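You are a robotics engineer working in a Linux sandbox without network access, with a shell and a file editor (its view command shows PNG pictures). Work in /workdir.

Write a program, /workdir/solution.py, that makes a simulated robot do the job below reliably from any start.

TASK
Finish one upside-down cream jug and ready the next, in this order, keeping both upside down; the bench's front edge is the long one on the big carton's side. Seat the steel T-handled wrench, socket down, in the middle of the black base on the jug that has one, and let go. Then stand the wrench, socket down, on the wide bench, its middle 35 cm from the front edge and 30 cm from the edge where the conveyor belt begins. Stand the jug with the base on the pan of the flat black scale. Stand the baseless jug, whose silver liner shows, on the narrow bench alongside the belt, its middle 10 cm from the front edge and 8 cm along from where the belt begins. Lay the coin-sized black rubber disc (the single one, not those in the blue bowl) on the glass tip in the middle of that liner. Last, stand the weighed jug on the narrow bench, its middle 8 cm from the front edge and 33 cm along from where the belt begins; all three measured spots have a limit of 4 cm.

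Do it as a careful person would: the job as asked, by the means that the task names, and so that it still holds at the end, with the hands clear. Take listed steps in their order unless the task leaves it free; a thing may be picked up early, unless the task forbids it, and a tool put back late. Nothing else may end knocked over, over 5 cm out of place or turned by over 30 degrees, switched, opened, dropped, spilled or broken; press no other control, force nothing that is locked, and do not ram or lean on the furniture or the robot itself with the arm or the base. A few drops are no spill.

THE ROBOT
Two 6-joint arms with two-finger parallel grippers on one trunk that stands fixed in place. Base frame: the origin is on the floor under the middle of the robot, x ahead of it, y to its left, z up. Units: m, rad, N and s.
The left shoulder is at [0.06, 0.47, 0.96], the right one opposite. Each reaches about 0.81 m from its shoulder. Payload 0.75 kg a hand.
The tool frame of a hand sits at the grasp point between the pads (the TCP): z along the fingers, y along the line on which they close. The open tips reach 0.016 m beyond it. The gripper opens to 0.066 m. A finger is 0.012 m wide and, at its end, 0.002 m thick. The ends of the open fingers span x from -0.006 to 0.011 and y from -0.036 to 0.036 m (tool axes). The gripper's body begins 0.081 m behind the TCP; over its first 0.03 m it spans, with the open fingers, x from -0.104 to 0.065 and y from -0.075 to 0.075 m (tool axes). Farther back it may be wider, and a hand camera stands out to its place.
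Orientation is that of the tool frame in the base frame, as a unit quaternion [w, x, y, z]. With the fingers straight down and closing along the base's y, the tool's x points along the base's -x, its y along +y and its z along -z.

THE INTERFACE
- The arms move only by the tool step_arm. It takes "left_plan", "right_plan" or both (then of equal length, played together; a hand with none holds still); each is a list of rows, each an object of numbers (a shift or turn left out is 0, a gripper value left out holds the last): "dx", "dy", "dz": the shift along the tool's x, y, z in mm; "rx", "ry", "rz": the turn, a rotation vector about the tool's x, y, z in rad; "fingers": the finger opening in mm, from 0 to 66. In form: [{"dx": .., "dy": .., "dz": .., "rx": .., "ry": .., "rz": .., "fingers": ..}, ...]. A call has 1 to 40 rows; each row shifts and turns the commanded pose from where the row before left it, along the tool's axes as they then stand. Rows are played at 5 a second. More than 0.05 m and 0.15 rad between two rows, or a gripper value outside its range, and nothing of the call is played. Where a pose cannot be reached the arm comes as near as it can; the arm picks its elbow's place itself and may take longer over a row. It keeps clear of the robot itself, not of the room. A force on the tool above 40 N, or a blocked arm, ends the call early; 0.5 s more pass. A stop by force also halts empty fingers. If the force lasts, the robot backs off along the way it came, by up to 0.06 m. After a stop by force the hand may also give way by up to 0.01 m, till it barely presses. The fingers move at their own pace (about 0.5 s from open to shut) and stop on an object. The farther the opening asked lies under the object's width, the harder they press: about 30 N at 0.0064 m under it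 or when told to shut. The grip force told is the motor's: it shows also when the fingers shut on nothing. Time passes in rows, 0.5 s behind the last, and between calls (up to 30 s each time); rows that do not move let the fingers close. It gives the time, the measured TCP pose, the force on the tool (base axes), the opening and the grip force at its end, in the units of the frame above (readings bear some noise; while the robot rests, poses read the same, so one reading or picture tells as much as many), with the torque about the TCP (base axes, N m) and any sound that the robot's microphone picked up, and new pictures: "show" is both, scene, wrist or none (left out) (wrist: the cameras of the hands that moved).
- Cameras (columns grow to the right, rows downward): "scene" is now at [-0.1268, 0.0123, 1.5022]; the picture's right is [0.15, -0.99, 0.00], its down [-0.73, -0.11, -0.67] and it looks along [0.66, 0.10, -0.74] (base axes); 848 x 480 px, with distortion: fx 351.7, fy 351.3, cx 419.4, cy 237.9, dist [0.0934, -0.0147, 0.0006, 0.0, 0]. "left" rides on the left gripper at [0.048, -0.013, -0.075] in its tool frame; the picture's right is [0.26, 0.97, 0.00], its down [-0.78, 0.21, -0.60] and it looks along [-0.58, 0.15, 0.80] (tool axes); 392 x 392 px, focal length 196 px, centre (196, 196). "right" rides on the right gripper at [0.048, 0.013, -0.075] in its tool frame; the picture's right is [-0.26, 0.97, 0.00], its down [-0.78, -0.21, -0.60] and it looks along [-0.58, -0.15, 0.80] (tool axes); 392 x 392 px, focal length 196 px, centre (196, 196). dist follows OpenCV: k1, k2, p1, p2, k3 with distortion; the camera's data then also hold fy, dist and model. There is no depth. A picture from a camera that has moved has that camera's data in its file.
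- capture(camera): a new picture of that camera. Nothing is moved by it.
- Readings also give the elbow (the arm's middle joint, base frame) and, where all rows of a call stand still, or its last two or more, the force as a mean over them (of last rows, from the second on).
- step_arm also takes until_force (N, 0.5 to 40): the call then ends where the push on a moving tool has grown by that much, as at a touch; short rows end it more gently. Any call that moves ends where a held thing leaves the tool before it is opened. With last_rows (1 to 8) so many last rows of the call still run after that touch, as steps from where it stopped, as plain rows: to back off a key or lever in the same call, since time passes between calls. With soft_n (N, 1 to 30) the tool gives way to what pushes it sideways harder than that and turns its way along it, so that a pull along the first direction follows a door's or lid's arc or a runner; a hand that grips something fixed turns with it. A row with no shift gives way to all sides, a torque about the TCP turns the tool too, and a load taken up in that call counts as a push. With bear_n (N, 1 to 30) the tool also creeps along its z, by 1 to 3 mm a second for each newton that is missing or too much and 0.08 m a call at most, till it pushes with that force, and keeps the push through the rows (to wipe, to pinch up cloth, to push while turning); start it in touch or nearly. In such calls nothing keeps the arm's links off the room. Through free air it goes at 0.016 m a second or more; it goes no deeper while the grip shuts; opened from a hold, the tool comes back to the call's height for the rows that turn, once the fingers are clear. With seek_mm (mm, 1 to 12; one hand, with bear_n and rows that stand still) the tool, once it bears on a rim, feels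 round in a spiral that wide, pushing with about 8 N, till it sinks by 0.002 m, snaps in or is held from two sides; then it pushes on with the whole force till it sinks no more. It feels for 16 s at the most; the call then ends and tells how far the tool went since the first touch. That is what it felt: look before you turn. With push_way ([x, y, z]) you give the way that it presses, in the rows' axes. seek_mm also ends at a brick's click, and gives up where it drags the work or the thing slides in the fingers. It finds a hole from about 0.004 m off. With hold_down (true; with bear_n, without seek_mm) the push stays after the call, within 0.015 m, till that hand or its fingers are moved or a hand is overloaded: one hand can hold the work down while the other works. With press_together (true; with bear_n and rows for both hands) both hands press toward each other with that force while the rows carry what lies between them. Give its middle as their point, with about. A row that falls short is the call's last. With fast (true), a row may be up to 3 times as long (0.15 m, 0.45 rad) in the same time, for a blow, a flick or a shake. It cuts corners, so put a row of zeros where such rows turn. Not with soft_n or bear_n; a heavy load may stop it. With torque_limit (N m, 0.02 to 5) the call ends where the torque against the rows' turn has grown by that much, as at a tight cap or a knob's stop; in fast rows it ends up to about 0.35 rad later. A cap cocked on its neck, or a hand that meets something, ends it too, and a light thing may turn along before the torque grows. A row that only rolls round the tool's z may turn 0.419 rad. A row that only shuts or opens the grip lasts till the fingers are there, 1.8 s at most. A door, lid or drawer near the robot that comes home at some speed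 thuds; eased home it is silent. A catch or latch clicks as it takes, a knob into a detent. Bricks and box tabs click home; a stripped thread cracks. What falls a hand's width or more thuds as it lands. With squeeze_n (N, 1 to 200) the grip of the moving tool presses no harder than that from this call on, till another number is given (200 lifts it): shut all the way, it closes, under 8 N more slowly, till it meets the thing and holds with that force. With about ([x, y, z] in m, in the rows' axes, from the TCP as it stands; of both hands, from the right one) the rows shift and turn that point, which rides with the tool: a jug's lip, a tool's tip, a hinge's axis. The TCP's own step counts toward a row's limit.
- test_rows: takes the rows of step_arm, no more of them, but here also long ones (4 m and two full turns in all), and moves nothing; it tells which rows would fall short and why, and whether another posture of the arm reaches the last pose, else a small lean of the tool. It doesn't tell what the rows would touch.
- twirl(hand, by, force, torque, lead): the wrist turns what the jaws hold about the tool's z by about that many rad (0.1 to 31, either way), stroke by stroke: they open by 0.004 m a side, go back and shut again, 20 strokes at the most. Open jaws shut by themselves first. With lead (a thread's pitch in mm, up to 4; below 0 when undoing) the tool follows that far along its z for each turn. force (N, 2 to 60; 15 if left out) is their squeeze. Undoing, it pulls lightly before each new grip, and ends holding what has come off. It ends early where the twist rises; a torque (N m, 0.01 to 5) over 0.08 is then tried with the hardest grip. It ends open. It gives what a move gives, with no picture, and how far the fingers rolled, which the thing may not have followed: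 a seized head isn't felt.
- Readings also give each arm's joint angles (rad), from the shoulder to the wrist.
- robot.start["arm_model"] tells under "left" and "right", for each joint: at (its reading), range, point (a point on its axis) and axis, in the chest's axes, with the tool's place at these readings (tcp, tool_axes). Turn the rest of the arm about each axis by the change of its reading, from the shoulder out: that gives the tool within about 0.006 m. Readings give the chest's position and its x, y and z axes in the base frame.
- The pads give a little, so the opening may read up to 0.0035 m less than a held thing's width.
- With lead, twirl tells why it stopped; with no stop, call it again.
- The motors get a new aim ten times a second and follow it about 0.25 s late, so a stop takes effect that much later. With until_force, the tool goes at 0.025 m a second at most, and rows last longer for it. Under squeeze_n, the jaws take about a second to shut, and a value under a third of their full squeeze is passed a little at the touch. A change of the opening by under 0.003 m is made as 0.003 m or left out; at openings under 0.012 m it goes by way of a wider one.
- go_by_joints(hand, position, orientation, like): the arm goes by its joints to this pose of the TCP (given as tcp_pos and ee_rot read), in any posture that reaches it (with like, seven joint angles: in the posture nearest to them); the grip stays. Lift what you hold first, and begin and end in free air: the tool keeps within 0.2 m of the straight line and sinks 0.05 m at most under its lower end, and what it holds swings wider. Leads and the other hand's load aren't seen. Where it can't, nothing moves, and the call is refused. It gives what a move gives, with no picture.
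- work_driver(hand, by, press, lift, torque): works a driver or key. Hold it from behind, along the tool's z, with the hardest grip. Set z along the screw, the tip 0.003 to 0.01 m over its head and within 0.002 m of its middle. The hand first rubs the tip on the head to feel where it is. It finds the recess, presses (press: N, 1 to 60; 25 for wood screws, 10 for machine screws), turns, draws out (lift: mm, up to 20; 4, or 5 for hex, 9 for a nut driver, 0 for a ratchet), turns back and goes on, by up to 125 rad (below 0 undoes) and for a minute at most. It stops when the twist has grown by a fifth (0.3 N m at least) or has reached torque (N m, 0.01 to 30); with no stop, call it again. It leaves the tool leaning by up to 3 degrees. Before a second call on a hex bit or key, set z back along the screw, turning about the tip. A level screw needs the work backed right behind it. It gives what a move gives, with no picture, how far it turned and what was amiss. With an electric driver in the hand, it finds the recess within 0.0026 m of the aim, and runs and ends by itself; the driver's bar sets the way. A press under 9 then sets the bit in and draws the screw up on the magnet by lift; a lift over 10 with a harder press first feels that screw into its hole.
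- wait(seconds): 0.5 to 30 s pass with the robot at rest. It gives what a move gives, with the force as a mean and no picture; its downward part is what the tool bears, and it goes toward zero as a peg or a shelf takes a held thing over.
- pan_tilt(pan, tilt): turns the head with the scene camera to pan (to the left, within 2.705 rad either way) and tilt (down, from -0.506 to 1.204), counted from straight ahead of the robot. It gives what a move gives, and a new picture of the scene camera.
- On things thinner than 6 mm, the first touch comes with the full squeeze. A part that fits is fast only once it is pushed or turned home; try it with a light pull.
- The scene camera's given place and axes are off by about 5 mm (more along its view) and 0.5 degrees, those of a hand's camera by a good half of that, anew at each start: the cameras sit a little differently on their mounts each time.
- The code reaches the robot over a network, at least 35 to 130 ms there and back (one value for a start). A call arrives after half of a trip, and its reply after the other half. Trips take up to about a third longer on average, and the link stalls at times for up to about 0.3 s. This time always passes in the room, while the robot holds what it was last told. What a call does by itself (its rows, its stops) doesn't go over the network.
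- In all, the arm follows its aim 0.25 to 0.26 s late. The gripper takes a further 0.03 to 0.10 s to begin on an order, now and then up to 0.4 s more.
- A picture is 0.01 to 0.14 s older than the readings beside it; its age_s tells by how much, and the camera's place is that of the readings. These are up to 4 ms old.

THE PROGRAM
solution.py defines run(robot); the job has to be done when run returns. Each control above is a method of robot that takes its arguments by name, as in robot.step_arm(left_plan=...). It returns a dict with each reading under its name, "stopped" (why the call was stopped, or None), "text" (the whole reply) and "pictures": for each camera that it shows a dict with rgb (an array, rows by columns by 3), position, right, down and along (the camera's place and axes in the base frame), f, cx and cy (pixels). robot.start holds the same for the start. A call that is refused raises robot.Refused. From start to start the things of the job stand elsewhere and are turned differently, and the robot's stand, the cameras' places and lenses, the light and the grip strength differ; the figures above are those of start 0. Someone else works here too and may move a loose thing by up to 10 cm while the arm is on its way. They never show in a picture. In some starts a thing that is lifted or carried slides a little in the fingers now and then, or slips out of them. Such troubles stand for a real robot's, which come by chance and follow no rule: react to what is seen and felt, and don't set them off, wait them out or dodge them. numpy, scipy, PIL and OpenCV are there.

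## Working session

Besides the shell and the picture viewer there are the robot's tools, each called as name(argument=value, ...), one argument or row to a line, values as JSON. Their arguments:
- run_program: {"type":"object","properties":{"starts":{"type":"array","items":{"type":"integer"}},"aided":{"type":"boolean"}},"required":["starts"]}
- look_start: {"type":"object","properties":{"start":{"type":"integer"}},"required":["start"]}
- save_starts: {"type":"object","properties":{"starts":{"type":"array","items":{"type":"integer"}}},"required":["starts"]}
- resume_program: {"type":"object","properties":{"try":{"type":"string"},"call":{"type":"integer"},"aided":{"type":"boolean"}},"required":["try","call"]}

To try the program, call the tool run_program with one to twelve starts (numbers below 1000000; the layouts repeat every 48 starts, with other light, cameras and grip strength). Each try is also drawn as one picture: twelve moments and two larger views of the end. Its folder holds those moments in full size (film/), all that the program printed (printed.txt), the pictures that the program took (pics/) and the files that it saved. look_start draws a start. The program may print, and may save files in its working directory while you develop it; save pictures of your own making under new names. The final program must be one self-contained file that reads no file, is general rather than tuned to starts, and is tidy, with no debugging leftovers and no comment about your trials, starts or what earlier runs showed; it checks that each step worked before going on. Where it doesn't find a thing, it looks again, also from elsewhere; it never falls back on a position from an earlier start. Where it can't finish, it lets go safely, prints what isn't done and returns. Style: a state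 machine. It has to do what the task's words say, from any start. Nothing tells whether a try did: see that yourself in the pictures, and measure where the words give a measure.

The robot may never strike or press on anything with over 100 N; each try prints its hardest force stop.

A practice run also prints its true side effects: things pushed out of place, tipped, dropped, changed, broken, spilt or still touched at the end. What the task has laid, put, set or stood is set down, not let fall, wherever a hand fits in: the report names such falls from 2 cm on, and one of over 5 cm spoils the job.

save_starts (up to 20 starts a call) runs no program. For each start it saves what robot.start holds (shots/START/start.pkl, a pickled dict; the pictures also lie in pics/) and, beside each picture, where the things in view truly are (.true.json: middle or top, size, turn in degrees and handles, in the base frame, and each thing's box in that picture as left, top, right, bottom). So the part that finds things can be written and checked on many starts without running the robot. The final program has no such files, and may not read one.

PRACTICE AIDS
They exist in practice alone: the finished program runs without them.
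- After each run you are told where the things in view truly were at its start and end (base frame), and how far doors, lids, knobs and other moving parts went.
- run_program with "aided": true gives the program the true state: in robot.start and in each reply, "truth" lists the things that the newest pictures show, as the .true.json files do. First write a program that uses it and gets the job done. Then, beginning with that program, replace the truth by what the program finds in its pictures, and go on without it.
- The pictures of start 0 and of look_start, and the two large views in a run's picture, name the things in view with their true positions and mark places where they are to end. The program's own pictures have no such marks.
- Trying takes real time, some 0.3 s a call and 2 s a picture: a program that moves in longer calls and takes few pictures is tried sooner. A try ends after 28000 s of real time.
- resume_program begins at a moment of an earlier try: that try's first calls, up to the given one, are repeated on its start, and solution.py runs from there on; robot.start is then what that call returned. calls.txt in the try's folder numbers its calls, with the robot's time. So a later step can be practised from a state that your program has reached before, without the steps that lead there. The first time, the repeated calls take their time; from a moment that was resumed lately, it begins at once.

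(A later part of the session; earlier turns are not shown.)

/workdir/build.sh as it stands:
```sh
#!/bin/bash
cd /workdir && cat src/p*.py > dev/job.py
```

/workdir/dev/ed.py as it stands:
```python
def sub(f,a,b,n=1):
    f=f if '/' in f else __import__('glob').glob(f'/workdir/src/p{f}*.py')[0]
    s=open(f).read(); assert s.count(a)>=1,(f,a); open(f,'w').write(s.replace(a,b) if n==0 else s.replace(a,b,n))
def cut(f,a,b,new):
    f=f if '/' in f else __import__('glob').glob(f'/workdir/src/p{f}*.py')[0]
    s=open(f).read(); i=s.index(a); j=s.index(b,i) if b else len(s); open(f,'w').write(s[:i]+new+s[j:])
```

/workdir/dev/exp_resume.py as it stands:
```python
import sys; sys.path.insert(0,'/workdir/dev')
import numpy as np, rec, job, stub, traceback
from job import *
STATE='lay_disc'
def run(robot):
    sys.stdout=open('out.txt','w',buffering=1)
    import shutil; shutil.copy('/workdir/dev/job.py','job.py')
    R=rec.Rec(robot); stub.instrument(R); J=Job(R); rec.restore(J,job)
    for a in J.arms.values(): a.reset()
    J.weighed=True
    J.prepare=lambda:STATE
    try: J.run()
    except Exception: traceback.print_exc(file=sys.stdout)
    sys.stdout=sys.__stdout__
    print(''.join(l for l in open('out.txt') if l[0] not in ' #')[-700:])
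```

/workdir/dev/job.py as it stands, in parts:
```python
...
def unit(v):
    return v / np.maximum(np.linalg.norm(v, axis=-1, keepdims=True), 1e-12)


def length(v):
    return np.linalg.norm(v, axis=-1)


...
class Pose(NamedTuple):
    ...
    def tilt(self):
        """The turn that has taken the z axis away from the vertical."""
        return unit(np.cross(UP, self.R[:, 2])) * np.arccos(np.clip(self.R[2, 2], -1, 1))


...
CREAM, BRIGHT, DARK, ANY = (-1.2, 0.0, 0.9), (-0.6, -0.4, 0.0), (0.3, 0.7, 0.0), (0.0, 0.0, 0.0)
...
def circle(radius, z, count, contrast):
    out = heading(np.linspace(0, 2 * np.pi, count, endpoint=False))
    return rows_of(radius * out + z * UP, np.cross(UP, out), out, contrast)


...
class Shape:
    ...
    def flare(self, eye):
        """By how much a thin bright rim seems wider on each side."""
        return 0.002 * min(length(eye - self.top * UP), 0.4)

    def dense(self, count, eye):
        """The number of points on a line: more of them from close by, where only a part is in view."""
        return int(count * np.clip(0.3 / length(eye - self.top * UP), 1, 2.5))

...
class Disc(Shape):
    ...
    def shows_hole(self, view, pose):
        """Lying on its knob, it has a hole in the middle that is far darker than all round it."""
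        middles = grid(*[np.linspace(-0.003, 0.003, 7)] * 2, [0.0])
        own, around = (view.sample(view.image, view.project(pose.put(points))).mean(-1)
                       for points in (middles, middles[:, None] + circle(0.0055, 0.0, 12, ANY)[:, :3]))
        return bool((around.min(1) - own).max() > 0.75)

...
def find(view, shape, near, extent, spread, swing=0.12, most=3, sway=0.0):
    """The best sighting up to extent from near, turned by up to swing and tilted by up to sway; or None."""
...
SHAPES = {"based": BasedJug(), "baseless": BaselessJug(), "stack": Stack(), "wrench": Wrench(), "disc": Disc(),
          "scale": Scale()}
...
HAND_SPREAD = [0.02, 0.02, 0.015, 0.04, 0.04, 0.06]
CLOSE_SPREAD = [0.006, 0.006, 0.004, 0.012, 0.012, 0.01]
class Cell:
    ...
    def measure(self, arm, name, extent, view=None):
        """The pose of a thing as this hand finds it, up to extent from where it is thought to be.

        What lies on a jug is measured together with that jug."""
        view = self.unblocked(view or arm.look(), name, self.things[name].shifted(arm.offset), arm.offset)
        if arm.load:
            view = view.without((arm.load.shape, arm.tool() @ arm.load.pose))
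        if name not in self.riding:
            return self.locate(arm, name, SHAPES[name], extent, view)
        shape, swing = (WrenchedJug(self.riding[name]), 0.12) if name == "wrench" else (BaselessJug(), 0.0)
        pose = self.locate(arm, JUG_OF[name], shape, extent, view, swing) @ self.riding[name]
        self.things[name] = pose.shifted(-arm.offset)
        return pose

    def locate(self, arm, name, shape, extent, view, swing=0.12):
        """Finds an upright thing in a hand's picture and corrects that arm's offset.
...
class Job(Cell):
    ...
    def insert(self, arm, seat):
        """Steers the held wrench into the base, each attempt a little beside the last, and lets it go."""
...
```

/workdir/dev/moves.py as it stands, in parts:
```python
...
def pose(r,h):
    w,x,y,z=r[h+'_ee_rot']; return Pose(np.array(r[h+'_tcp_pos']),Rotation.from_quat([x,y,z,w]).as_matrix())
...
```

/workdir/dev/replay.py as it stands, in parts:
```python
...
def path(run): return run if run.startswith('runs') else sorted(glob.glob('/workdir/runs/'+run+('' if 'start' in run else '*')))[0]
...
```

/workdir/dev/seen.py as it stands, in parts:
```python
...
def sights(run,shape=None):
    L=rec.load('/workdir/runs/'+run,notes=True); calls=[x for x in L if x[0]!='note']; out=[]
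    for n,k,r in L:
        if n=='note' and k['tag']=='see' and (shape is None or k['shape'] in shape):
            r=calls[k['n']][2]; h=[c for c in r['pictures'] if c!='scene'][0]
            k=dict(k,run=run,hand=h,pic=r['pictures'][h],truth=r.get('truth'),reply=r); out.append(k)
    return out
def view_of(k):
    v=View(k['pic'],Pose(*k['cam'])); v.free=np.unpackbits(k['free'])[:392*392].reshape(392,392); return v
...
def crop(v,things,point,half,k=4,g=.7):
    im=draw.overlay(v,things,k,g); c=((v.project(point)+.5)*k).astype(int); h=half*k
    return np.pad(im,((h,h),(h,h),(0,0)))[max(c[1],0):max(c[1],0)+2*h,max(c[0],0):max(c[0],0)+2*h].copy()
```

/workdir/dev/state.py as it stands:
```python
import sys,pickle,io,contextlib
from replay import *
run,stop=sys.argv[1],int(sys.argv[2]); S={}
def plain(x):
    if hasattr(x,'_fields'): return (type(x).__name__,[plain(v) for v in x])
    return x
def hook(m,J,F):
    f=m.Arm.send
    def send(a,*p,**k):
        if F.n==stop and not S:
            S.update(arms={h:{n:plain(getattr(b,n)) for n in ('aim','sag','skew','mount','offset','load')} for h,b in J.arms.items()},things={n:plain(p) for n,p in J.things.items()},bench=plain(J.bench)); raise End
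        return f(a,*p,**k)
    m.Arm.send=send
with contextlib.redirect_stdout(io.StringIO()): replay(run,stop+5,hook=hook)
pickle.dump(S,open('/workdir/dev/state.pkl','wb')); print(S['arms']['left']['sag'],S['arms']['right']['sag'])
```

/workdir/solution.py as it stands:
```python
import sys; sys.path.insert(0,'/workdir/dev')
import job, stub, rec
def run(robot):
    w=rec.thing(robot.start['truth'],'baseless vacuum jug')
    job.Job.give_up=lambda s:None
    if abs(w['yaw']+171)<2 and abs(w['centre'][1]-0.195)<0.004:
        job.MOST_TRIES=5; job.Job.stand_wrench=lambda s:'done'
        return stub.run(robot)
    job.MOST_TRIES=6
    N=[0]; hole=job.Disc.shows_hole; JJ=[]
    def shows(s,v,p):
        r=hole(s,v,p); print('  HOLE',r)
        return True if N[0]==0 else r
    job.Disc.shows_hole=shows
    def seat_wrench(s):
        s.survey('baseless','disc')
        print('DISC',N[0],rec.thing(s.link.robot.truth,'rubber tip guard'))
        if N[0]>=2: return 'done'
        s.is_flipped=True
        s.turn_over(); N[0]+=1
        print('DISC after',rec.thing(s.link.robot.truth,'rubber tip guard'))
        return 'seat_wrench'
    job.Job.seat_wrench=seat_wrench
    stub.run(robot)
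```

run_program(
  starts=[172,1,6,14],
  aided=true,
)

```text
start 172: the program ran to its end; ended at 97 s after 48 calls; force stops 0; side effects: none; picture: runs/056_start172/film.png
truly, at the start (base frame, m): socket wrench middle [0.388, -0.238, 0.756], turned -136.0 degrees; jug base middle [0.378, -0.072, 0.96], turned 78.0 degrees; end bench top [0.73, 0.85, 0.72], turned -90.0 degrees; based vacuum jug middle [0.383, -0.048, 0.841], turned 78.0 degrees; baseless vacuum jug middle [0.396, 0.195, 0.841], turned -171.0 degrees; rubber tip guard middle [0.38, -0.16, 0.724], turned -90.0 degrees; glass tip of the liner top [0.421, 0.199, 0.943], turned 69.0 degrees; jug base middle [0.459, -0.4, 0.896], turned -52.0 degrees; jug base middle [0.461, -0.4, 0.878], turned 80.0 degrees; jug lid middle [0.379, -0.069, 0.729], turned to 0.0 degrees (shut 0.0, open 70.0); jug lid middle [0.418, 0.198, 0.729], turned to 0.0 degrees (shut 0.0, open 70.0); jug base middle [0.46, -0.4, 0.86], turned -171.0 degrees; jug base middle [0.459, -0.4, 0.842], turned 35.0 degrees
truly, at the end (base frame, m): socket wrench middle [0.379, -0.071, 1.0], turned -145.0 degrees; jug base middle [0.378, -0.072, 0.96], turned 78.0 degrees; end bench top [0.73, 0.85, 0.72], turned -90.0 degrees; based vacuum jug middle [0.383, -0.048, 0.841], turned 78.0 degrees; baseless vacuum jug middle [0.396, 0.195, 0.841], turned -171.0 degrees; rubber tip guard middle [0.38, -0.16, 0.724], turned -90.0 degrees; glass tip of the liner top [0.421, 0.199, 0.943], turned 69.0 degrees; jug lid middle [0.379, -0.069, 0.729], turned to 0.0 degrees (shut 0.0, open 70.0); jug base middle [0.459, -0.4, 0.896], turned -52.0 degrees; jug base middle [0.461, -0.4, 0.878], turned 80.0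 degrees; kitchen scale middle [0.55, -0.15, 0.729], turned 0.0 degrees; jug base middle [0.46, -0.4, 0.86], turned -171.0 degrees; jug base middle [0.459, -0.4, 0.842], turned 35.0 degrees; jug base middle [0.461, -0.4, 0.824], turned 156.0 degrees; jug base middle [0.46, -0.4, 0.806], turned 62.0 degrees; kitchen scale tare button middle [0.605, -0.236, 0.739], slid to -0.0 (shut 0.0, open 0.002)
truly, parts that move: jug lid turns from 0 (shut) to 70 (open) degrees: 0 at the start, 0 to 0 on the way, 0 at the end; jug lid turns from 0 (shut) to 70 (open) degrees: 0 at the start, 0 to 0 on the way, 0 at the end; jug lid turns from 0 (shut) to 70 (open) degrees: 0 at the start, 0 to 0 on the way, 0 at the end; kitchen scale tare button slides from 0 (shut) to 2 (open) mm: -0 at the start, -0 to -0 on the way, -0 at the end
The job is done.
calls 48 clock 96.8

start 1: the program ran to its end; ended at 98 s after 50 calls; force stops 0; side effects: none; picture: runs/056_start1/film.png
truly, at the start (base frame, m): socket wrench middle [0.388, -0.238, 0.756], turned -136.0 degrees; jug base middle [0.378, -0.072, 0.96], turned 78.0 degrees; end bench top [0.73, 0.85, 0.72], turned -90.0 degrees; based vacuum jug middle [0.383, -0.048, 0.841], turned 78.0 degrees; baseless vacuum jug middle [0.474, 0.179, 0.841], turned 9.0 degrees; rubber tip guard middle [0.38, -0.16, 0.724], turned -90.0 degrees; glass tip of the liner top [0.449, 0.175, 0.943], turned -110.0 degrees; jug lid middle [0.379, -0.069, 0.729], turned to 0.0 degrees (shut 0.0, open 70.0); jug base middle [0.459, -0.4, 0.896], turned -52.0 degrees; jug base middle [0.461, -0.4, 0.878], turned 80.0 degrees; jug base middle [0.461, -0.4, 0.86], turned -171.0 degrees
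truly, at the end (base frame, m): socket wrench middle [0.388, -0.238, 0.756], turned -136.0 degrees; jug base middle [0.378, -0.072, 0.96], turned 78.0 degrees; end bench top [0.73, 0.85, 0.72], turned -90.0 degrees; based vacuum jug middle [0.383, -0.048, 0.841], turned 78.0 degrees; kitchen scale pan top [0.55, -0.132, 0.738], turned 0.0 degrees; baseless vacuum jug middle [0.474, 0.179, 0.841], turned 9.0 degrees; rubber tip guard middle [0.38, -0.16, 0.724], turned -90.0 degrees; glass tip of the liner top [0.449, 0.175, 0.943], turned -110.0 degrees; jug base middle [0.459, -0.4, 0.896], turned -52.0 degrees; jug base middle [0.461, -0.4, 0.878], turned 80.0 degrees; jug base middle [0.461, -0.4, 0.86], turned -171.0 degrees; jug base middle [0.46, -0.4, 0.842], turned 35.0 degrees; jug base middle [0.376, -0.521, 0.77], turned 108.0 degrees; jug base middle [0.384, -0.82, 0.914], turned 148.0 degrees; jug base middle [0.461, -0.4, 0.824], turned 156.0 degrees; jug base middle [0.384, -0.82, 0.896], turned 165.0 degrees
truly, parts that move: jug lid turns from 0 (shut) to 70 (open) degrees: 0 at the start, 0 to 0 on the way, 0 at the end; kitchen scale tare button slides from 0 (shut) to 2 (open) mm: -0 at the start, -0 to -0 on the way, -0 at the end
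uble while seating the wrench in the base: the disc is not to be found.
DISC 0 {'name': 'rubber tip guard', 'centre': [0.38, -0.16, 0.724], 'size': [0.029, 0.029, 0.008], 'yaw': -90.0, 'tilt': 0, 'foot_top_z': [0.72, 0.728]}
Trouble while seating the wrench in the base: no hand can take the disc where it has to go.
Trouble while seating the wrench in the base: the disc is not to be found.
Not done: seating the wrench in the base; standing the wrench on the wide bench; standing the jug with the base on the scale; standing the baseless jug on the narrow bench; laying the disc on the glass tip; standing the weighed jug on the narrow bench; making sure that all still stands.
calls 50 clock 98.4

start 6: the program ran to its end; ended at 84 s after 42 calls; force stops 0; side effects: none; picture: runs/056_start6/film.png
truly, at the start (base frame, m): socket wrench middle [0.388, -0.338, 0.756], turned -136.0 degrees; jug base middle [0.378, -0.172, 0.96], turned 78.0 degrees; based vacuum jug middle [0.383, -0.148, 0.841], turned 78.0 degrees; baseless vacuum jug middle [0.438, 0.067, 0.841], turned 0.0 degrees; rubber tip guard middle [0.38, -0.26, 0.724], turned -90.0 degrees; glass tip of the liner top [0.413, 0.067, 0.943], turned -120.0 degrees; jug lid middle [0.379, -0.169, 0.729], turned to 0.0 degrees (shut 0.0, open 70.0); jug base middle [0.459, -0.5, 0.896], turned -52.0 degrees; jug base middle [0.461, -0.5, 0.878], turned 80.0 degrees; jug base middle [0.461, -0.5, 0.86], turned -171.0 degrees
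truly, at the end (base frame, m): socket wrench middle [0.388, -0.338, 0.756], turned -136.0 degrees; jug base middle [0.378, -0.172, 0.96], turned 78.0 degrees; end bench top [0.73, 0.75, 0.72], turned -90.0 degrees; based vacuum jug middle [0.383, -0.148, 0.841], turned 78.0 degrees; kitchen scale pan top [0.55, -0.232, 0.738], turned 0.0 degrees; baseless vacuum jug middle [0.438, 0.067, 0.841], turned 0.0 degrees; rubber tip guard middle [0.38, -0.26, 0.724], turned -90.0 degrees; glass tip of the liner top [0.413, 0.067, 0.943], turned -120.0 degrees; jug base middle [0.459, -0.5, 0.896], turned -52.0 degrees; jug base middle [0.461, -0.5, 0.878], turned 80.0 degrees; jug base middle [0.461, -0.5, 0.86], turned -171.0 degrees; jug base middle [0.46, -0.5, 0.842], turned 35.0 degrees; jug base middle [0.461, -0.5, 0.824], turned 156.0 degrees; jug base middle [0.46, -0.5, 0.806], turned 62.0 degrees; jug base middle [0.376, -0.621, 0.77], turned 108.0 degrees; jug base middle [0.46, -0.5, 0.788], turned -36.0 degrees
truly, parts that move: jug lid turns from 0 (shut) to 70 (open) degrees: 0 at the start, 0 to 0 on the way, 0 at the end
g the wrench in the base: no hand can take the disc where it has to go.
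Trouble while seating the wrench in the base: the disc is not to be found.
DISC 0 {'name': 'rubber tip guard', 'centre': [0.38, -0.26, 0.724], 'size': [0.029, 0.029, 0.008], 'yaw': -90.0, 'tilt': 0, 'foot_top_z': [0.72, 0.728]}
Trouble while seating the wrench in the base: no hand can take the disc where it has to go.
Not done: seating the wrench in the base; standing the wrench on the wide bench; standing the jug with the base on the scale; standing the baseless jug on the narrow bench; laying the disc on the glass tip; standing the weighed jug on the narrow bench; making sure that all still stands.
calls 42 clock 84.3

start 14: the program ran to its end; ended at 103 s after 47 calls; force stops 0; side effects: none; picture: runs/056_start14/film.png
truly, at the start (base frame, m): socket wrench middle [0.388, -0.288, 0.756], turned -136.0 degrees; jug base middle [0.378, -0.122, 0.96], turned 78.0 degrees; end bench top [0.73, 0.8, 0.72], turned -90.0 degrees; based vacuum jug middle [0.383, -0.098, 0.841], turned 78.0 degrees; baseless vacuum jug middle [0.443, 0.129, 0.841], turned -179.0 degrees; rubber tip guard middle [0.38, -0.21, 0.724], turned -90.0 degrees; glass tip of the liner top [0.468, 0.13, 0.943], turned 61.0 degrees; jug base middle [0.459, -0.45, 0.896], turned -52.0 degrees; jug base middle [0.461, -0.45, 0.878], turned 80.0 degrees; jug base middle [0.461, -0.45, 0.86], turned -171.0 degrees; jug lid middle [0.379, -0.119, 0.729], turned to 0.0 degrees (shut 0.0, open 70.0); jug base middle [0.46, -0.45, 0.842], turned 35.0 degrees; jug base middle [0.461, -0.45, 0.824], turned 156.0 degrees; jug lid middle [0.465, 0.13, 0.729], turned to 0.0 degrees (shut 0.0, open 70.0); jug base middle [0.46, -0.45, 0.806], turned 62.0 degrees
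truly, at the end (base frame, m): socket wrench middle [0.388, -0.288, 0.756], turned -136.0 degrees; jug base middle [0.378, -0.122, 0.96], turned 78.0 degrees; end bench top [0.73, 0.8, 0.72], turned -90.0 degrees; based vacuum jug middle [0.383, -0.098, 0.841], turned 78.0 degrees; kitchen scale pan top [0.55, -0.182, 0.738], turned 0.0 degrees; baseless vacuum jug middle [0.443, 0.129, 0.841], turned -179.0 degrees; rubber tip guard middle [0.38, -0.21, 0.724], turned -90.0 degrees; glass tip of the liner top [0.468, 0.13, 0.943], turned 61.0 degrees; jug base middle [0.459, -0.45, 0.896], turned -52.0 degrees; jug base middle [0.461, -0.45, 0.878], turned 80.0 degrees; jug base middle [0.461, -0.45, 0.86], turned -171.0 degrees; jug base middle [0.46, -0.45, 0.842], turned 35.0 degrees; jug base middle [0.461, -0.45, 0.824], turned 156.0 degrees; jug base middle [0.376, -0.571, 0.77], turned 108.0 degrees; jug base middle [0.46, -0.45, 0.806], turned 62.0 degrees; jug base middle [0.4, 0.33, 0.734], turned -90.0 degrees
truly, parts that move: jug lid turns from 0 (shut) to 70 (open) degrees: 0 at the start, 0 to 0 on the way, 0 at the end; jug lid turns from 0 (shut) to 70 (open) degrees: 0 at the start, 0 to 0 on the way, 0 at the end; jug lid turns from 0 (shut) to 70 (open) degrees: 0 at the start, 0 to 0 on the way, 0 at the end; kitchen scale tare button slides from 0 (shut) to 2 (open) mm: -0 at the start, -0 to -0 on the way, -0 at the end
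ble while seating the wrench in the base: the disc is not to be found.
DISC 0 {'name': 'rubber tip guard', 'centre': [0.38, -0.21, 0.724], 'size': [0.029, 0.029, 0.008], 'yaw': -90.0, 'tilt': 0, 'foot_top_z': [0.72, 0.728]}
Trouble while seating the wrench in the base: no hand can take the disc where it has to go.
Trouble while seating the wrench in the base: the disc is not to be found.
Not done: seating the wrench in the base; standing the wrench on the wide bench; standing the jug with the base on the scale; standing the baseless jug on the narrow bench; laying the disc on the glass tip; standing the weighed jug on the narrow bench; making sure that all still stands.
calls 47 clock 102.7
```

```bash
cd /workdir && grep -v ' S \|by_joints\|inch' runs/056_start172/out.txt | cut -c1-170 | sed -n '8,32p'; echo; grep -v ' S \|by_joints\|inch' runs/054_start153/out.txt | cut -c1-200 | sed -n '/lay_disc/,$p' | sed -n 9,32p; sed -n 160,176p runs/054_start153/calls.txt | cut -c1-120
```

```text
#10 seat_wrench t=16.1 socket w [ 388. -238.  756.] y-136 t0 z0.72; based va [383. -48. 841.] y78 t0 z0.72; baseless [396. 195. 841.] y-171 t0 z0.72; rubber t [ 380. -160
  #10-10 is_seated False true [  10.2 -165.5 -244. ] t0 dyaw 11.0 cpu 0.0
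  #11-11 choose right z [0.25, 0.24, -0.94] p [ 394.  -244.5  782.2] q [ 31.9  21.6 123.9  16.1  15.5 -27.2] dyaw -12 q [53.5 17.3 75.5 -7.5 68.5 22.4] cpu 0.2
  #13 find H Wrench 0.86/186 [ 391.1 -244.4  717.3] yaw 46.4 tilt [-2.5 -1. ] d [-1.4  5.2 -2.7]
  #15 find H Wrench 0.82/282 [ 386.5 -233.6  721.2] yaw 46.2 tilt [ 0.4 -0.3] d [-1.5  1.7  2.4]
  #11-20 take w 7.1 off [-5.3 13.1  1.3] skew [-2.3 -1.1  0.8] held-nominal [ 0.1  0.2 -0. ] cpu 0.5
  #22 held H Wrench 0.75/159 [ 384.8 -232.4  751.6] yaw 45.6 tilt [ 1.1 -0.7] d [-0.6 -0.7  0.5]
  #21-22 check_load w 7.1 socket w [ 386. -236.  787.] y-137 t0 z0.75 cpu 3.9
  #25 held H Wrench 0.81/175 [ 418.8  -96.  1012.3] yaw 32.1 tilt [ 5.  -7.9] d [-1.5 -1.  -1.9]
  #25-25 check_load w 7.1 socket w [ 413. -103. 1047.] y-147 t7 z0.998 cpu 3.7
  #25 find H BasedJug 0.88/74 [387.1 -60.4 719.1] yaw 79.0 tilt [ 1.8 -1.2] d [ 7.1 -4.5 -2.2]
  #24-25 compare est [ 38.  -26.2  49.4] [-0.9 -7.3 -1.8] true [ 35.2 -30.5  47. ] t7 dyaw 0.0 cpu 4.5
  #27 held H Wrench 0.81/175 [376.1 -73.3 986.2] yaw 34.2 tilt [-0.6  0.7] d [ 0. -0.  0.]
  #27-27 check_load w 7.1 socket w [ 376.  -76. 1022.] y-145 t2 z0.984 cpu 3.8
  #27 find H BasedJug 0.95/89 [380.1 -74.1 720.3] yaw 79.0 tilt [-0.8 -0.2] d [-0.2  0.9  1.4]
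  #26-27 compare est [-2.9 -2.7 21.9] [0.7 0.7 0.2] true [-1.8 -3.5 22. ] t2 dyaw 2.0 cpu 3.9
  #29 held H Wrench 0.78/168 [378.3 -69.5 977.2] yaw 34.3 tilt [-0.3  0.4] d [ 0. -0.  0.]
  #29-29 check_load w 7.1 socket w [ 378.  -73. 1013.] y-145 t1 z0.975 cpu 0.1
  #29 find H BasedJug 0.94/105 [381.6 -70.1 720.2] yaw 79.0 tilt [-0.2 -0.7] d [-0.2  0.4 -0. ]
  #28-29 compare est [-0.1 -0.2 13. ] [0.5 0.9 0.3] true [ 0.2 -0.5 13. ] t1 dyaw 2.0 cpu 0.2
  #40 held H Wrench 0.76/164 [378.8 -68.8 965.2] yaw 34.3 tilt [-1.1  1.4] d [-0.  0.  0.]
  #40-40 check_load w 7.1 socket w [ 380.  -71. 1001.] y-145 t2 z0.962 cpu 3.7
  #40 find H BasedJug 0.94/121 [378.1 -69.3 720.3] yaw 78.9 tilt [ 0.  -0.2] d [-0.2 -0.4  0. ]
  #39-40 compare est [1.3 0.7 0.9] [-0.1  1.9  0.3] true [2.2 1.5 1. ] t2 dyaw 2.0 cpu 3.8
  #40-43 touch_down True lag [ 0.9 -0.3 -0.8] F [10.6, 14.0, 19.0] cpu 0.0

  #152-164 take w 23.2 off [-7.5  4.8  2.1] skew [-1.9  0.7  0.9] held-nominal [-0.2 -1.2  0.9] cpu 0.5
  #166 held H Disc 0.89/68 [ 378.2 -208.6  751.3] yaw 0.6 tilt [0.2 0.8] d [-0.1  1.  -0.7]
  #165-166 check_load w 23.2 rubber t [ 378. -209.  753.] y-90 t1 z0.748 cpu 0.1
  #167 STOP stretch 0.381 the right arm was stopped: stopped in row 8 (right hand): the held thing left the tool; the commanded pose is now the measured one
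Trouble while laying the disc on the glass tip: the right arm was stopped: stopped in row 8 (right hand): the held thing left the tool; the commanded pose is now the measured one.
#167 let_go t=398.6 
#170 lay_disc t=403.6 socket w [644. 362. 756.] y-81 t0 z0.72; based va [ 561. -156.  859.] y77 t0 z0.738; baseless [416. -40. 841.] y-31 t0 z0.72; rubber t [ 371. -209.  724.] y-76 t180 z0.72
  #170-170 is_seated False true [ -23.6 -181.9 -223. ] t180 dyaw 0.0 cpu 0.0
  #172-172 choose right z [0.21, 0.21, -0.96] p [ 383.1 -212.1  737.6] q [ 38.4  30.5 119.9   2.4  11.6 -10.4] dyaw 14 q [52.2 29.4 68.6  0.6 64.  -8.6] cpu 0.3
  #174 find H Disc 1.00/45 [ 366.7 -203.   733. ] yaw 0.9 tilt [0.6 0.6] d [-6.8  6.3 10.8]
  #176 find H Disc 0.83/58 [ 367.2 -202.8  730.8] yaw 0.9 tilt [1.3 0.8] d [ 0.4  0.2 -2.1]
  #178 find H Disc 0.85/67 [ 369.6 -205.2  729.3] yaw 0.9 tilt [ 0.5 -0.3] d [ 1.3 -0.8 -1.4]
  #183 find H Disc 0.89/82 [ 370.6 -205.3  728. ] yaw 0.9 tilt [ 0.5 -1.3] d [ 1.3  0.5 -1.3]
  #177-183 straddle_disc [-0.3 -0.   0.6] cpu 0.2
  #172-184 take w 24.2 off [-10.9   8.7   8.1] skew [-0.9  2.9  0.6] held-nominal [-0.5 -0.2  1.7] cpu 0.5
  #186 held H Disc 0.81/60 [ 367.8 -206.3  757.6] yaw 1.3 tilt [-0.6  1.2] d [-0.7 -0.5 -0.7]
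  #185-186 check_load w 24.2 rubber t [ 369. -210.  753.] y-75 t179 z0.749 cpu 0.1
  #188 held H Disc 0.84/61 [ 386.2  -20.5 1008.8] yaw 16.2 tilt [0.1 0.8] d [-0. -0. -0.]
  #188-188 check_load w 24.2 rubber t [ 389.  -24. 1003.] y-67 t179 z0.999 cpu 0.8
  #188 find H BaselessJug 0.96/160 [386.5 -24.6 724.3] yaw -29.1 tilt [0.  0.9] d [ 2.3 -2.9 -3.8]
  #187-188 compare est [-5.   3.6 61.5] [ 0.1 -0.1  1.2] true [-5.6  3.1 56. ] t179 dyaw 9.0 cpu 1.8
  #190 held H Disc 0.82/60 [391.9 -24.  986.2] yaw 15.4 tilt [0.  0.1] d [ 0. -0. -0.]
  #190-190 check_load w 24.2 rubber t [394. -28. 981.] y-68 t179 z0.976 cpu 0.0
  #190 find H BaselessJug 0.92/171 [391.4 -24.7 724.1] yaw -29.1 tilt [-0.1  0. ] d [ 0.3  0.4 -0.3]
160 387.0 s step_arm
161 387.8 s step_arm
162 388.6 s step_arm
163 389.3 s step_arm
164 392.7 s step_arm
165 394.7 s step_arm
166 395.5 s step_arm
167 398.6 s step_arm
168 400.6 s step_arm
169 402.8 s step_arm
170 403.6 s go_by_joints
171 407.6 s step_arm
172 408.6 s pan_tilt
173 415.4 s step_arm
174 416.2 s step_arm
175 417.7 s step_arm
176 418.4 s step_arm
```

```bash
cd /workdir && time ./py dev/state.py runs/054_start153 170 && sed -i "s/J.weighed=True/J.weighed=True; J.stand_weighed=lambda:'done'; job.MOST_TRIES=7/" dev/exp_resume.py && cp dev/exp_resume.py solution.py
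```

```text
[-0.001 -0.     0.004 -0.001  0.001 -0.002] [-0.    -0.005 -0.002 -0.011  0.002  0.012]
real	2m15.660s
user	2m15.360s
sys	0m2.143s
```

resume_program(
  try="054_start153",
  call=170,
  aided=true,
)

```text
start 153: the program ran to its end; ended at 601 s after 96 calls; force stops 0; side effects: tip guard tipped; tip guard was dropped, not set down; picture: runs/057_start153/film.png
truly, at the start (base frame, m): socket wrench middle [0.388, -0.288, 0.756], turned -136.0 degrees; jug base middle [0.378, -0.122, 0.96], turned 78.0 degrees; end bench top [0.73, 0.8, 0.72], turned -90.0 degrees; based vacuum jug middle [0.383, -0.098, 0.841], turned 78.0 degrees; baseless vacuum jug middle [0.499, 0.135, 0.841], turned -14.0 degrees; rubber tip guard middle [0.38, -0.21, 0.724], turned -90.0 degrees; glass tip of the liner top [0.475, 0.141, 0.943], turned -134.0 degrees; jug base middle [0.459, -0.45, 0.896], turned -52.0 degrees; jug base middle [0.461, -0.45, 0.878], turned 80.0 degrees; jug base middle [0.46, -0.45, 0.86], turned -171.0 degrees; jug lid middle [0.379, -0.119, 0.729], turned to 0.0 degrees (shut 0.0, open 70.0); jug base middle [0.459, -0.45, 0.842], turned 35.0 degrees; jug base middle [0.461, -0.45, 0.824], turned 156.0 degrees
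truly, at the end (base frame, m): socket wrench middle [0.644, 0.362, 0.756], turned -81.0 degrees; jug base middle [0.555, -0.18, 0.978], turned 77.0 degrees; end bench top [0.73, 0.8, 0.72], turned -90.0 degrees; based vacuum jug middle [0.561, -0.156, 0.859], turned 77.0 degrees; baseless vacuum jug middle [0.416, -0.04, 0.841], turned -31.0 degrees; rubber tip guard middle [0.371, -0.209, 0.724], turned -76.0 degrees; glass tip of the liner top [0.394, -0.027, 0.943], turned -151.0 degrees; jug base middle [0.459, -0.45, 0.896], turned -52.0 degrees; jug base middle [0.461, -0.45, 0.878], turned 80.0 degrees; jug base middle [0.46, -0.45, 0.86], turned -171.0 degrees; jug base middle [0.459, -0.45, 0.842], turned 35.0 degrees; jug base middle [0.461, -0.45, 0.824], turned 156.0 degrees; jug base middle [0.376, -0.572, 0.77], turned 108.0 degrees; jug base middle [0.46, -0.45, 0.806], turned 62.0 degrees; jug base middle [0.46, -0.45, 0.788], turned -36.0 degrees; jug base middle [0.376, -0.572, 0.752], turned 62.0 degrees
truly, parts that move: jug lid turns from 0 (shut) to 70 (open) degrees: 0 at the start, 0 to 0 on the way, 0 at the end; kitchen scale tare button slides from 0 (shut) to 2 (open) mm: -0 at the start, -0 to -0 on the way, -0 at the end; mains switch turns from 0 (shut) to 90 (open) degrees: 90 at the start, 90 to 90 on the way, 90 at the end; start button slides from 0 (shut) to 4 (open) mm: -0 at the start, -0 to -0 on the way, -0 at the end; stop button slides from 0 (shut) to 4 (open) mm: -0 at the start, -0 to -0 on the way, -0 at the end; jug lid turns from 0 (shut) to 70 (open) degrees: 0 at the start, 0 to 0 on the way, 0 at the end; jug lid turns from 0 (shut) to 70 (open) degrees: 0 at the start, 0 to 0 on the way, 0 at the end
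Trouble while laying the disc on the glass tip: the disc lies the other way up.
Trouble while laying the disc on the glass tip: the disc is not where it was.
Trouble while laying the disc on the glass tip: the disc is not where it was.
Trouble while laying the disc on the glass tip: the disc is not where it was.
Trouble while laying the disc on the glass tip: the disc is not where it was.
Trouble while laying the disc on the glass tip: the disc is not where it was.
Trouble while laying the disc on the glass tip: the disc is not where it was.
Not done: laying the disc on the glass tip; standing the weighed jug on the narrow bench; making sure that all still stands.
```

```bash
cd /workdir && grep -v ' S \|by_joints\|inch' runs/057_start153/out.txt | cut -c1-190 | head -40; ls runs/057_start153/ov | grep Disc | head -30
```

```text
#2 lay_disc t=405.1 socket w [644. 362. 756.] y-81 t0 z0.72; based va [ 561. -156.  859.] y77 t0 z0.738; baseless [416. -40. 841.] y-31 t0 z0.72; rubber t [ 371. -209.  724.] y-76 t180 z0.72
  #2-2 is_seated False true [ -23.6 -181.9 -223. ] t180 dyaw 0.0 cpu 0.0
  #4-4 choose right z [0.21, 0.21, -0.96] p [ 383.1 -212.   737.6] q [ 38.4  30.5 119.9   2.4  11.6 -10.4] dyaw 14 q [52.2 29.4 68.6  0.6 64.  -8.6] cpu 0.4
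  #6 find H Disc 1.00/45 [ 367.2 -202.6  732.6] yaw 0.9 tilt [1.3 0.5] d [-6.3  6.7 10.4]
  #8 find H Disc 0.83/59 [ 367.  -203.5  730.9] yaw 0.9 tilt [0.8 1. ] d [-0.1 -0.9 -1.7]
  #10 find H Disc 0.85/67 [ 369.5 -204.7  729.8] yaw 0.9 tilt [ 0.6 -0.4] d [ 1.2 -0.2 -1.2]
Trouble while laying the disc on the glass tip: the disc lies the other way up.
#10 let_go t=422.2 
#13 lay_disc t=427.0 socket w [644. 362. 756.] y-81 t0 z0.72; based va [ 561. -156.  859.] y77 t0 z0.738; baseless [416. -40. 841.] y-31 t0 z0.72; rubber t [ 371. -209.  724.] y-76 t180 z0.7
  #13-13 is_seated False true [ -23.6 -181.9 -223. ] t180 dyaw 0.0 cpu 0.0
  #15-15 choose right z [0.48, 0.48, -0.73] p [ 377.4 -217.8  740.4] q [ 35.4  33.2 136.7 -10.9 -34.4   1.8] dyaw 0 q [ 35.4  33.2 136.7 -10.9 -34.4   1.8] cpu 0.1
  #19 find H Disc 1.00/43 [ 363.9 -206.4  733.1] yaw -0.0 tilt [ 1.2 -0.5] d [-5.2 -1.  -2.8]
  #21 find H Disc 0.77/60 [ 368.6 -205.7  730.7] yaw -0.0 tilt [ 1.4 -2.1] d [ 4.6  0.7 -2.3]
  #23 find H Disc NONE near [ 366.3 -207.3  728.6] 
Trouble while laying the disc on the glass tip: the disc is not where it was.
#23 let_go t=447.8 
#26 lay_disc t=452.6 socket w [644. 362. 756.] y-81 t0 z0.72; based va [ 561. -156.  859.] y77 t0 z0.738; baseless [416. -40. 841.] y-31 t0 z0.72; rubber t [ 371. -209.  724.] y-76 t180 z0.7
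  #26-26 is_seated False true [ -23.6 -181.9 -223. ] t180 dyaw 0.0 cpu 0.0
  #30-30 choose right z [0.48, 0.48, -0.73] p [ 373.4 -216.1  740.4] q [ 36.3  34.3 138.   -8.7 -39.3  -0. ] dyaw 0 q [ 36.3  34.3 138.   -8.7 -39.3  -0. ] cpu 0.1
  #34 find H Disc 0.98/42 [ 361.8 -208.7  728.1] yaw -0.0 tilt [-0.1  0.6] d [-0.4 -3.2 -0.5]
  #36 find H Disc NONE near [ 361.9 -208.7  728.1] 
Trouble while laying the disc on the glass tip: the disc is not where it was.
#36 let_go t=474.8 
#39 lay_disc t=479.7 socket w [644. 362. 756.] y-81 t0 z0.72; based va [ 561. -156.  859.] y77 t0 z0.738; baseless [416. -40. 841.] y-31 t0 z0.72; rubber t [ 371. -209.  724.] y-76 t180 z0.7
  #39-39 is_seated False true [ -23.6 -181.9 -223. ] t180 dyaw 0.0 cpu 0.0
  #43-43 choose right z [0.66, 0.18, -0.73] p [ 372.1 -213.7  740.4] q [ 52.4  35.1 133.7  46.8 -38.6 -12.8] dyaw 0 q [ 52.4  35.1 133.7  46.8 -38.6 -12.8] cpu 0.1
  #47 find H Disc 1.00/43 [ 361.5 -214.   726.8] yaw -0.0 tilt [-0.3  1.4] d [-0.3 -5.4 -1.3]
  #49 find H Disc NONE near [ 361.6 -214.   726.8] 
Trouble while laying the disc on the glass tip: the disc is not where it was.
#49 let_go t=500.4 
#52 lay_disc t=505.3 socket w [644. 362. 756.] y-81 t0 z0.72; based va [ 561. -156.  859.] y77 t0 z0.738; baseless [416. -40. 841.] y-31 t0 z0.72; rubber t [ 371. -209.  724.] y-76 t180 z0.7
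  #52-52 is_seated False true [ -23.6 -181.9 -223. ] t180 dyaw 0.0 cpu 0.0
  #56-56 choose right z [0.66, 0.18, -0.73] p [ 372.1 -213.7  740.4] q [ 52.4  35.1 133.7  46.8 -38.6 -12.8] dyaw 0 q [ 52.4  35.1 133.7  46.8 -38.6 -12.8] cpu 0.1
  #60 find H Disc 1.00/41 [ 361.9 -214.   726.7] yaw -0.0 tilt [-0.5  1. ] d [ 0.3 -0.  -0.1]
  #62 find H Disc NONE near [ 361.9 -214.   726.7] 
Trouble while laying the disc on the glass tip: the disc is not where it was.
#62 let_go t=523.6 
#65 lay_disc t=528.4 socket w [644. 362. 756.] y-81 t0 z0.72; based va [ 561. -156.  859.] y77 t0 z0.738; baseless [416. -40. 841.] y-31 t0 z0.72; rubber t [ 371. -209.  724.] y-76 t180 z0.7
  #65-65 is_seated False true [ -23.6 -181.9 -223. ] t180 dyaw 0.0 cpu 0.0
  #69-69 choose right z [0.18, 0.66, -0.73] p [ 375.8 -217.4  740.4] q [ 22.2  36.  130.  -64.4 -39.4  15.9] dyaw 0 q [ 22.2  36.  130.  -64.4 -39.4  15.9] cpu 0.1
004_005_Disc.jpg
006_006_Disc.jpg
008_007_Disc.jpg
010_008_Disc.jpg
015_013_Disc.jpg
019_014_Disc.jpg
021_015_Disc.jpg
023_016_Disc.jpg
030_021_Disc.jpg
034_022_Disc.jpg
036_023_Disc.jpg
043_028_Disc.jpg
047_029_Disc.jpg
049_030_Disc.jpg
056_035_Disc.jpg
060_036_Disc.jpg
062_037_Disc.jpg
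069_042_Disc.jpg
073_043_Disc.jpg
075_044_Disc.jpg
077_045_Disc.jpg
084_050_Disc.jpg
088_051_Disc.jpg
090_052_Disc.jpg
```

```bash
cd /workdir && ./py - <<'E'
import cv2,glob,numpy as np
fs=['010_008','021_015','023_016','036_023','049_030','062_037']
ims=[]
for f in fs:
    im=cv2.imread(glob.glob(f'runs/057_start153/ov/{f}*')[0]); h,w=im.shape[:2]
    ims.append(cv2.resize(im[h//4:h*3//4,w//4:w*3//4],(420,420),interpolation=cv2.INTER_CUBIC))
cv2.imwrite('view/a.png',np.vstack([np.hstack(ims[:3]),np.hstack(ims[3:])]))
E
```

```text
(no output)
```

View /workdir/view/a.png

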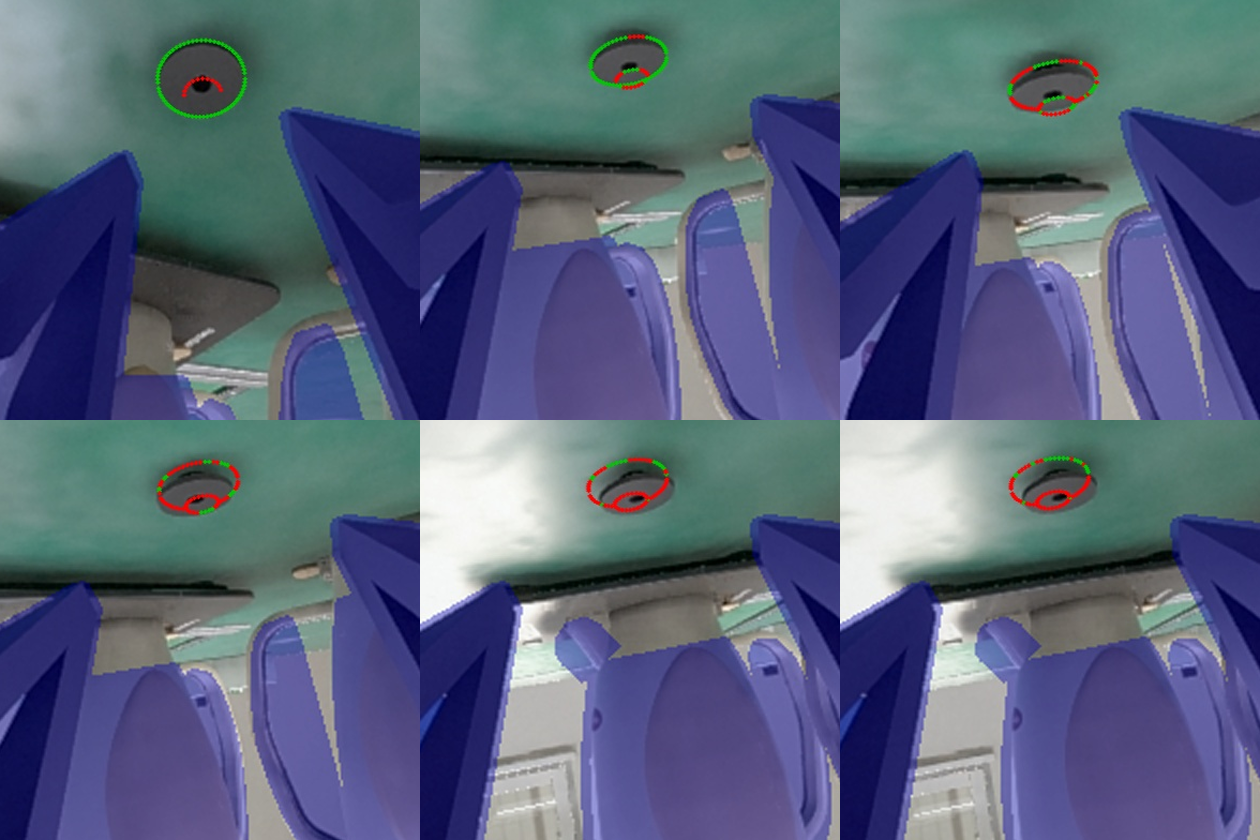

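```bash
cd /workdir && cat dev/seen.py; sed -n '/^class Disc/,/^class Scale/p' src/p1_shapes.py | sed -n '47,80p'; grep -n 'DARK\b.*=\|^def circle' -A3 src/p1_shapes.py | head -24; grep -n 'Disc)\|Disc()' src/*.py
```

```text
import sys,glob; sys.path.insert(0,'/workdir/dev')
from job import *; import rec, draw; from mont import mont
np.set_printoptions(linewidth=200,suppress=True,precision=1)
def sights(run,shape=None):
    L=rec.load('/workdir/runs/'+run,notes=True); calls=[x for x in L if x[0]!='note']; out=[]
    for n,k,r in L:
        if n=='note' and k['tag']=='see' and (shape is None or k['shape'] in shape):
            r=calls[k['n']][2]; h=[c for c in r['pictures'] if c!='scene'][0]
            k=dict(k,run=run,hand=h,pic=r['pictures'][h],truth=r.get('truth'),reply=r); out.append(k)
    return out
def view_of(k):
    v=View(k['pic'],Pose(*k['cam'])); v.free=np.unpackbits(k['free'])[:392*392].reshape(392,392); return v
def pose_of(k): return Pose(*(k['seen'][0] if k['seen'] else k['near']))
def crop(v,things,point,half,k=4,g=.7):
    im=draw.overlay(v,things,k,g); c=((v.project(point)+.5)*k).astype(int); h=half*k
    return np.pad(im,((h,h),(h,h),(0,0)))[max(c[1],0):max(c[1],0)+2*h,max(c[0],0):max(c[0],0)+2*h].copy()
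    def gap(self, points):
        return cylinder_gap(points @ np.linalg.inv(self.squash), self.KNOB + 0.0008, 0.0, self.HEIGHT)

    def room(self, points):
        return np.ones(points.shape[:-1])

    def skin(self):
        return circle(self.RADIUS, 0.0, 16, ANY)[:, :3]

    def shows_hole(self, view, pose):
        """Lying on its knob, it has a hole in the middle that is far darker than all round it."""
        middles = grid(*[np.linspace(-0.003, 0.003, 7)] * 2, [0.0])
        own, around = (view.sample(view.image, view.project(pose.put(points))).mean(-1)
                       for points in (middles, middles[:, None] + circle(0.0055, 0.0, 12, ANY)[:, :3]))
        return bool((around.min(1) - own).max() > 0.75)

    def has_colour(self, view, pose):
        """Black and not green, with brighter things all round it."""
        own = view.colour(pose.put(np.vstack([circle(r, self.top, 16, ANY)[:, :3] for r in (0.005, 0.01)])))
        around = view.colours(pose.put(np.vstack([circle(r, 0.0, 24, ANY)[:, :3] for r in (0.021, 0.03)])))
        return len(around) > 15 and np.mean(around[:, 1] > own[1] + 0.3) > 0.75 and own[1] - own[0] < 0.25


class Stack(Shape):
    """The tall pile of spare bases, which the hands must keep off."""

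    top = 0.19
    symmetry = 0.0
    RADIUS = 0.072

    def round_outline(self, eye):
        rim = circle(self.RADIUS, self.top, 40, DARK)
        return np.vstack([flanks(np.linspace(0.01, 0.18, 20), np.full(20, self.RADIUS), eye, DARK),
                          rim[rim[:, 6:9] @ eye < self.RADIUS], circle(self.RADIUS, 0.0, 40, DARK)])
7:CREAM, BRIGHT, DARK, ANY = (-1.2, 0.0, 0.9), (-0.6, -0.4, 0.0), (0.3, 0.7, 0.0), (0.0, 0.0, 0.0)
8-ON_GREEN, LIT_CREAM = (-0.6, 1.0, 0.0), (-1.1, 0.0, 0.3)
9-NO_OUTLINE = np.zeros((0, 12))
10-
--
17:def circle(radius, z, count, contrast):
18-    out = heading(np.linspace(0, 2 * np.pi, count, endpoint=False))
19-    return rows_of(radius * out + z * UP, np.cross(UP, out), out, contrast)
20-
src/p2_vision.py:208:    is_disc = isinstance(shape, Disc)
src/p3_arm.py:146:        return bool(self.load) and not isinstance(self.load.shape, Disc)
src/p5_cell.py:5:SHAPES = {"based": BasedJug(), "baseless": BaselessJug(), "stack": Stack(), "wrench": Wrench(), "disc": Disc(),
```

```bash
cd /workdir && cat > /tmp/e2.py <<'E'
from ed import *
sub('1','''class Stack(Shape):''','''class FlippedDisc(Disc):
    """Lying on its knob, over its own shadow."""

    HOLE = 0.0031

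    def round_outline(self, eye):
        rim = circle(self.RADIUS - self.flare(eye), 0.0, self.dense(32, eye), DARK)
        rim[rim[:, 6:9] @ unit(eye * [1, 1, 0]) > -0.3, 9:] = ANY
        return np.vstack([rim, circle(self.HOLE, 0.0, 12 * (length(eye) < 0.21), DARK)])


class Stack(Shape):''')
sub('5','''            return self.locate(arm, name, SHAPES[name], extent, view)
''','''            shape = FlippedDisc() if name == "disc" and self.is_flipped else SHAPES[name]
            return self.locate(arm, name, shape, extent, view)
''')
E
PYTHONPATH=dev python3 /tmp/e2.py && ./build.sh && cat > /tmp/fl.py <<'E'
import sys; sys.path.insert(0,'/workdir/dev')
from seen import *
ims=[]
for k in sights('057_start153',['Disc']):
    v=view_of(k); near=Pose(*k['near']); far=length(near.p-v.pose.p)>0.19
    ext=0.04 if far else 0.012
    spread=np.array(HAND_SPREAD if far else CLOSE_SPREAD); spread[3:]=np.maximum(spread[3:],[.07,.07,.05])
    s=find(v,FlippedDisc(),near,(ext,ext,0.01),spread,0.12*far,3 if far else 2,0)
    print(k['n'],far,k['seen'] and round(k['seen'][1],2),s and (round(s.share,2),s.count,s.pose.p*1000,np.degrees(s.pose.tilt()[:2]),Disc().shows_hole(v,s.pose)))
    p=s.pose if s else near
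    ims.append(crop(v,[(FlippedDisc(),p)],p.p,30,4))
ims=ims[:15]+[np.zeros_like(ims[0])]*(15-len(ims[:15]))
cv2.imwrite('view/a.png',np.vstack([np.hstack(ims[i:i+5]) for i in (0,5,10)]))
E
./py /tmp/fl.py
```

```text
6 True 1.0 (np.float64(1.0), 45, array([ 366.7, -203.2,  734.7]), array([ 2.2, -0.4]), True)
8 False 0.83 (np.float64(1.0), 59, array([ 366.7, -203.7,  732.2]), array([ 1.9, -0.7]), True)
10 False 0.85 (np.float64(1.0), 68, array([ 369.1, -204.9,  731.1]), array([ 1.6, -2.2]), True)
19 True 1.0 (np.float64(0.95), 40, array([ 367.5, -202.6,  730.9]), array([0. , 0.2]), True)
21 False 0.77 (np.float64(0.98), 47, array([ 371.9, -203. ,  730.3]), array([ 0.6, -0.3]), True)
23 False None (np.float64(0.96), 55, array([ 366. , -208.3,  731. ]), array([ 0.8, -1.1]), True)
34 True 0.98 (np.float64(0.95), 37, array([ 364.8, -206.1,  727. ]), array([-1.4,  2.6]), True)
36 False None (np.float64(0.94), 48, array([ 365. , -208.6,  730.4]), array([ 1.5, -1.4]), True)
47 True 1.0 (np.float64(0.92), 37, array([ 364.7, -213.8,  726. ]), array([1. , 3.2]), True)
49 False None (np.float64(0.98), 49, array([ 364.7, -210.9,  730. ]), array([-0.1, -1.1]), True)
60 True 1.0 (np.float64(0.95), 38, array([ 365.8, -213.5,  725.4]), array([1.6, 2.6]), True)
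62 False None (np.float64(0.96), 48, array([ 365. , -210.7,  730.2]), array([ 0.1, -1.3]), True)
73 True 1.0 (np.float64(0.91), 32, array([ 364. , -205.2,  725.9]), array([-1.4,  1.6]), True)
75 False 0.73 (np.float64(0.92), 46, array([ 363. , -207.2,  729.2]), array([ 2.8, -0.5]), True)
77 False None (np.float64(0.89), 50, array([ 366.7, -202.8,  727.7]), array([-3.1,  0.9]), True)
88 True 1.0 (np.float64(0.92), 33, array([ 364.1, -208. ,  723.4]), array([-2.2,  2.9]), True)
90 False None (np.float64(0.9), 45, array([ 365.5, -209.1,  727.9]), array([ 1. , -2.4]), True)
```

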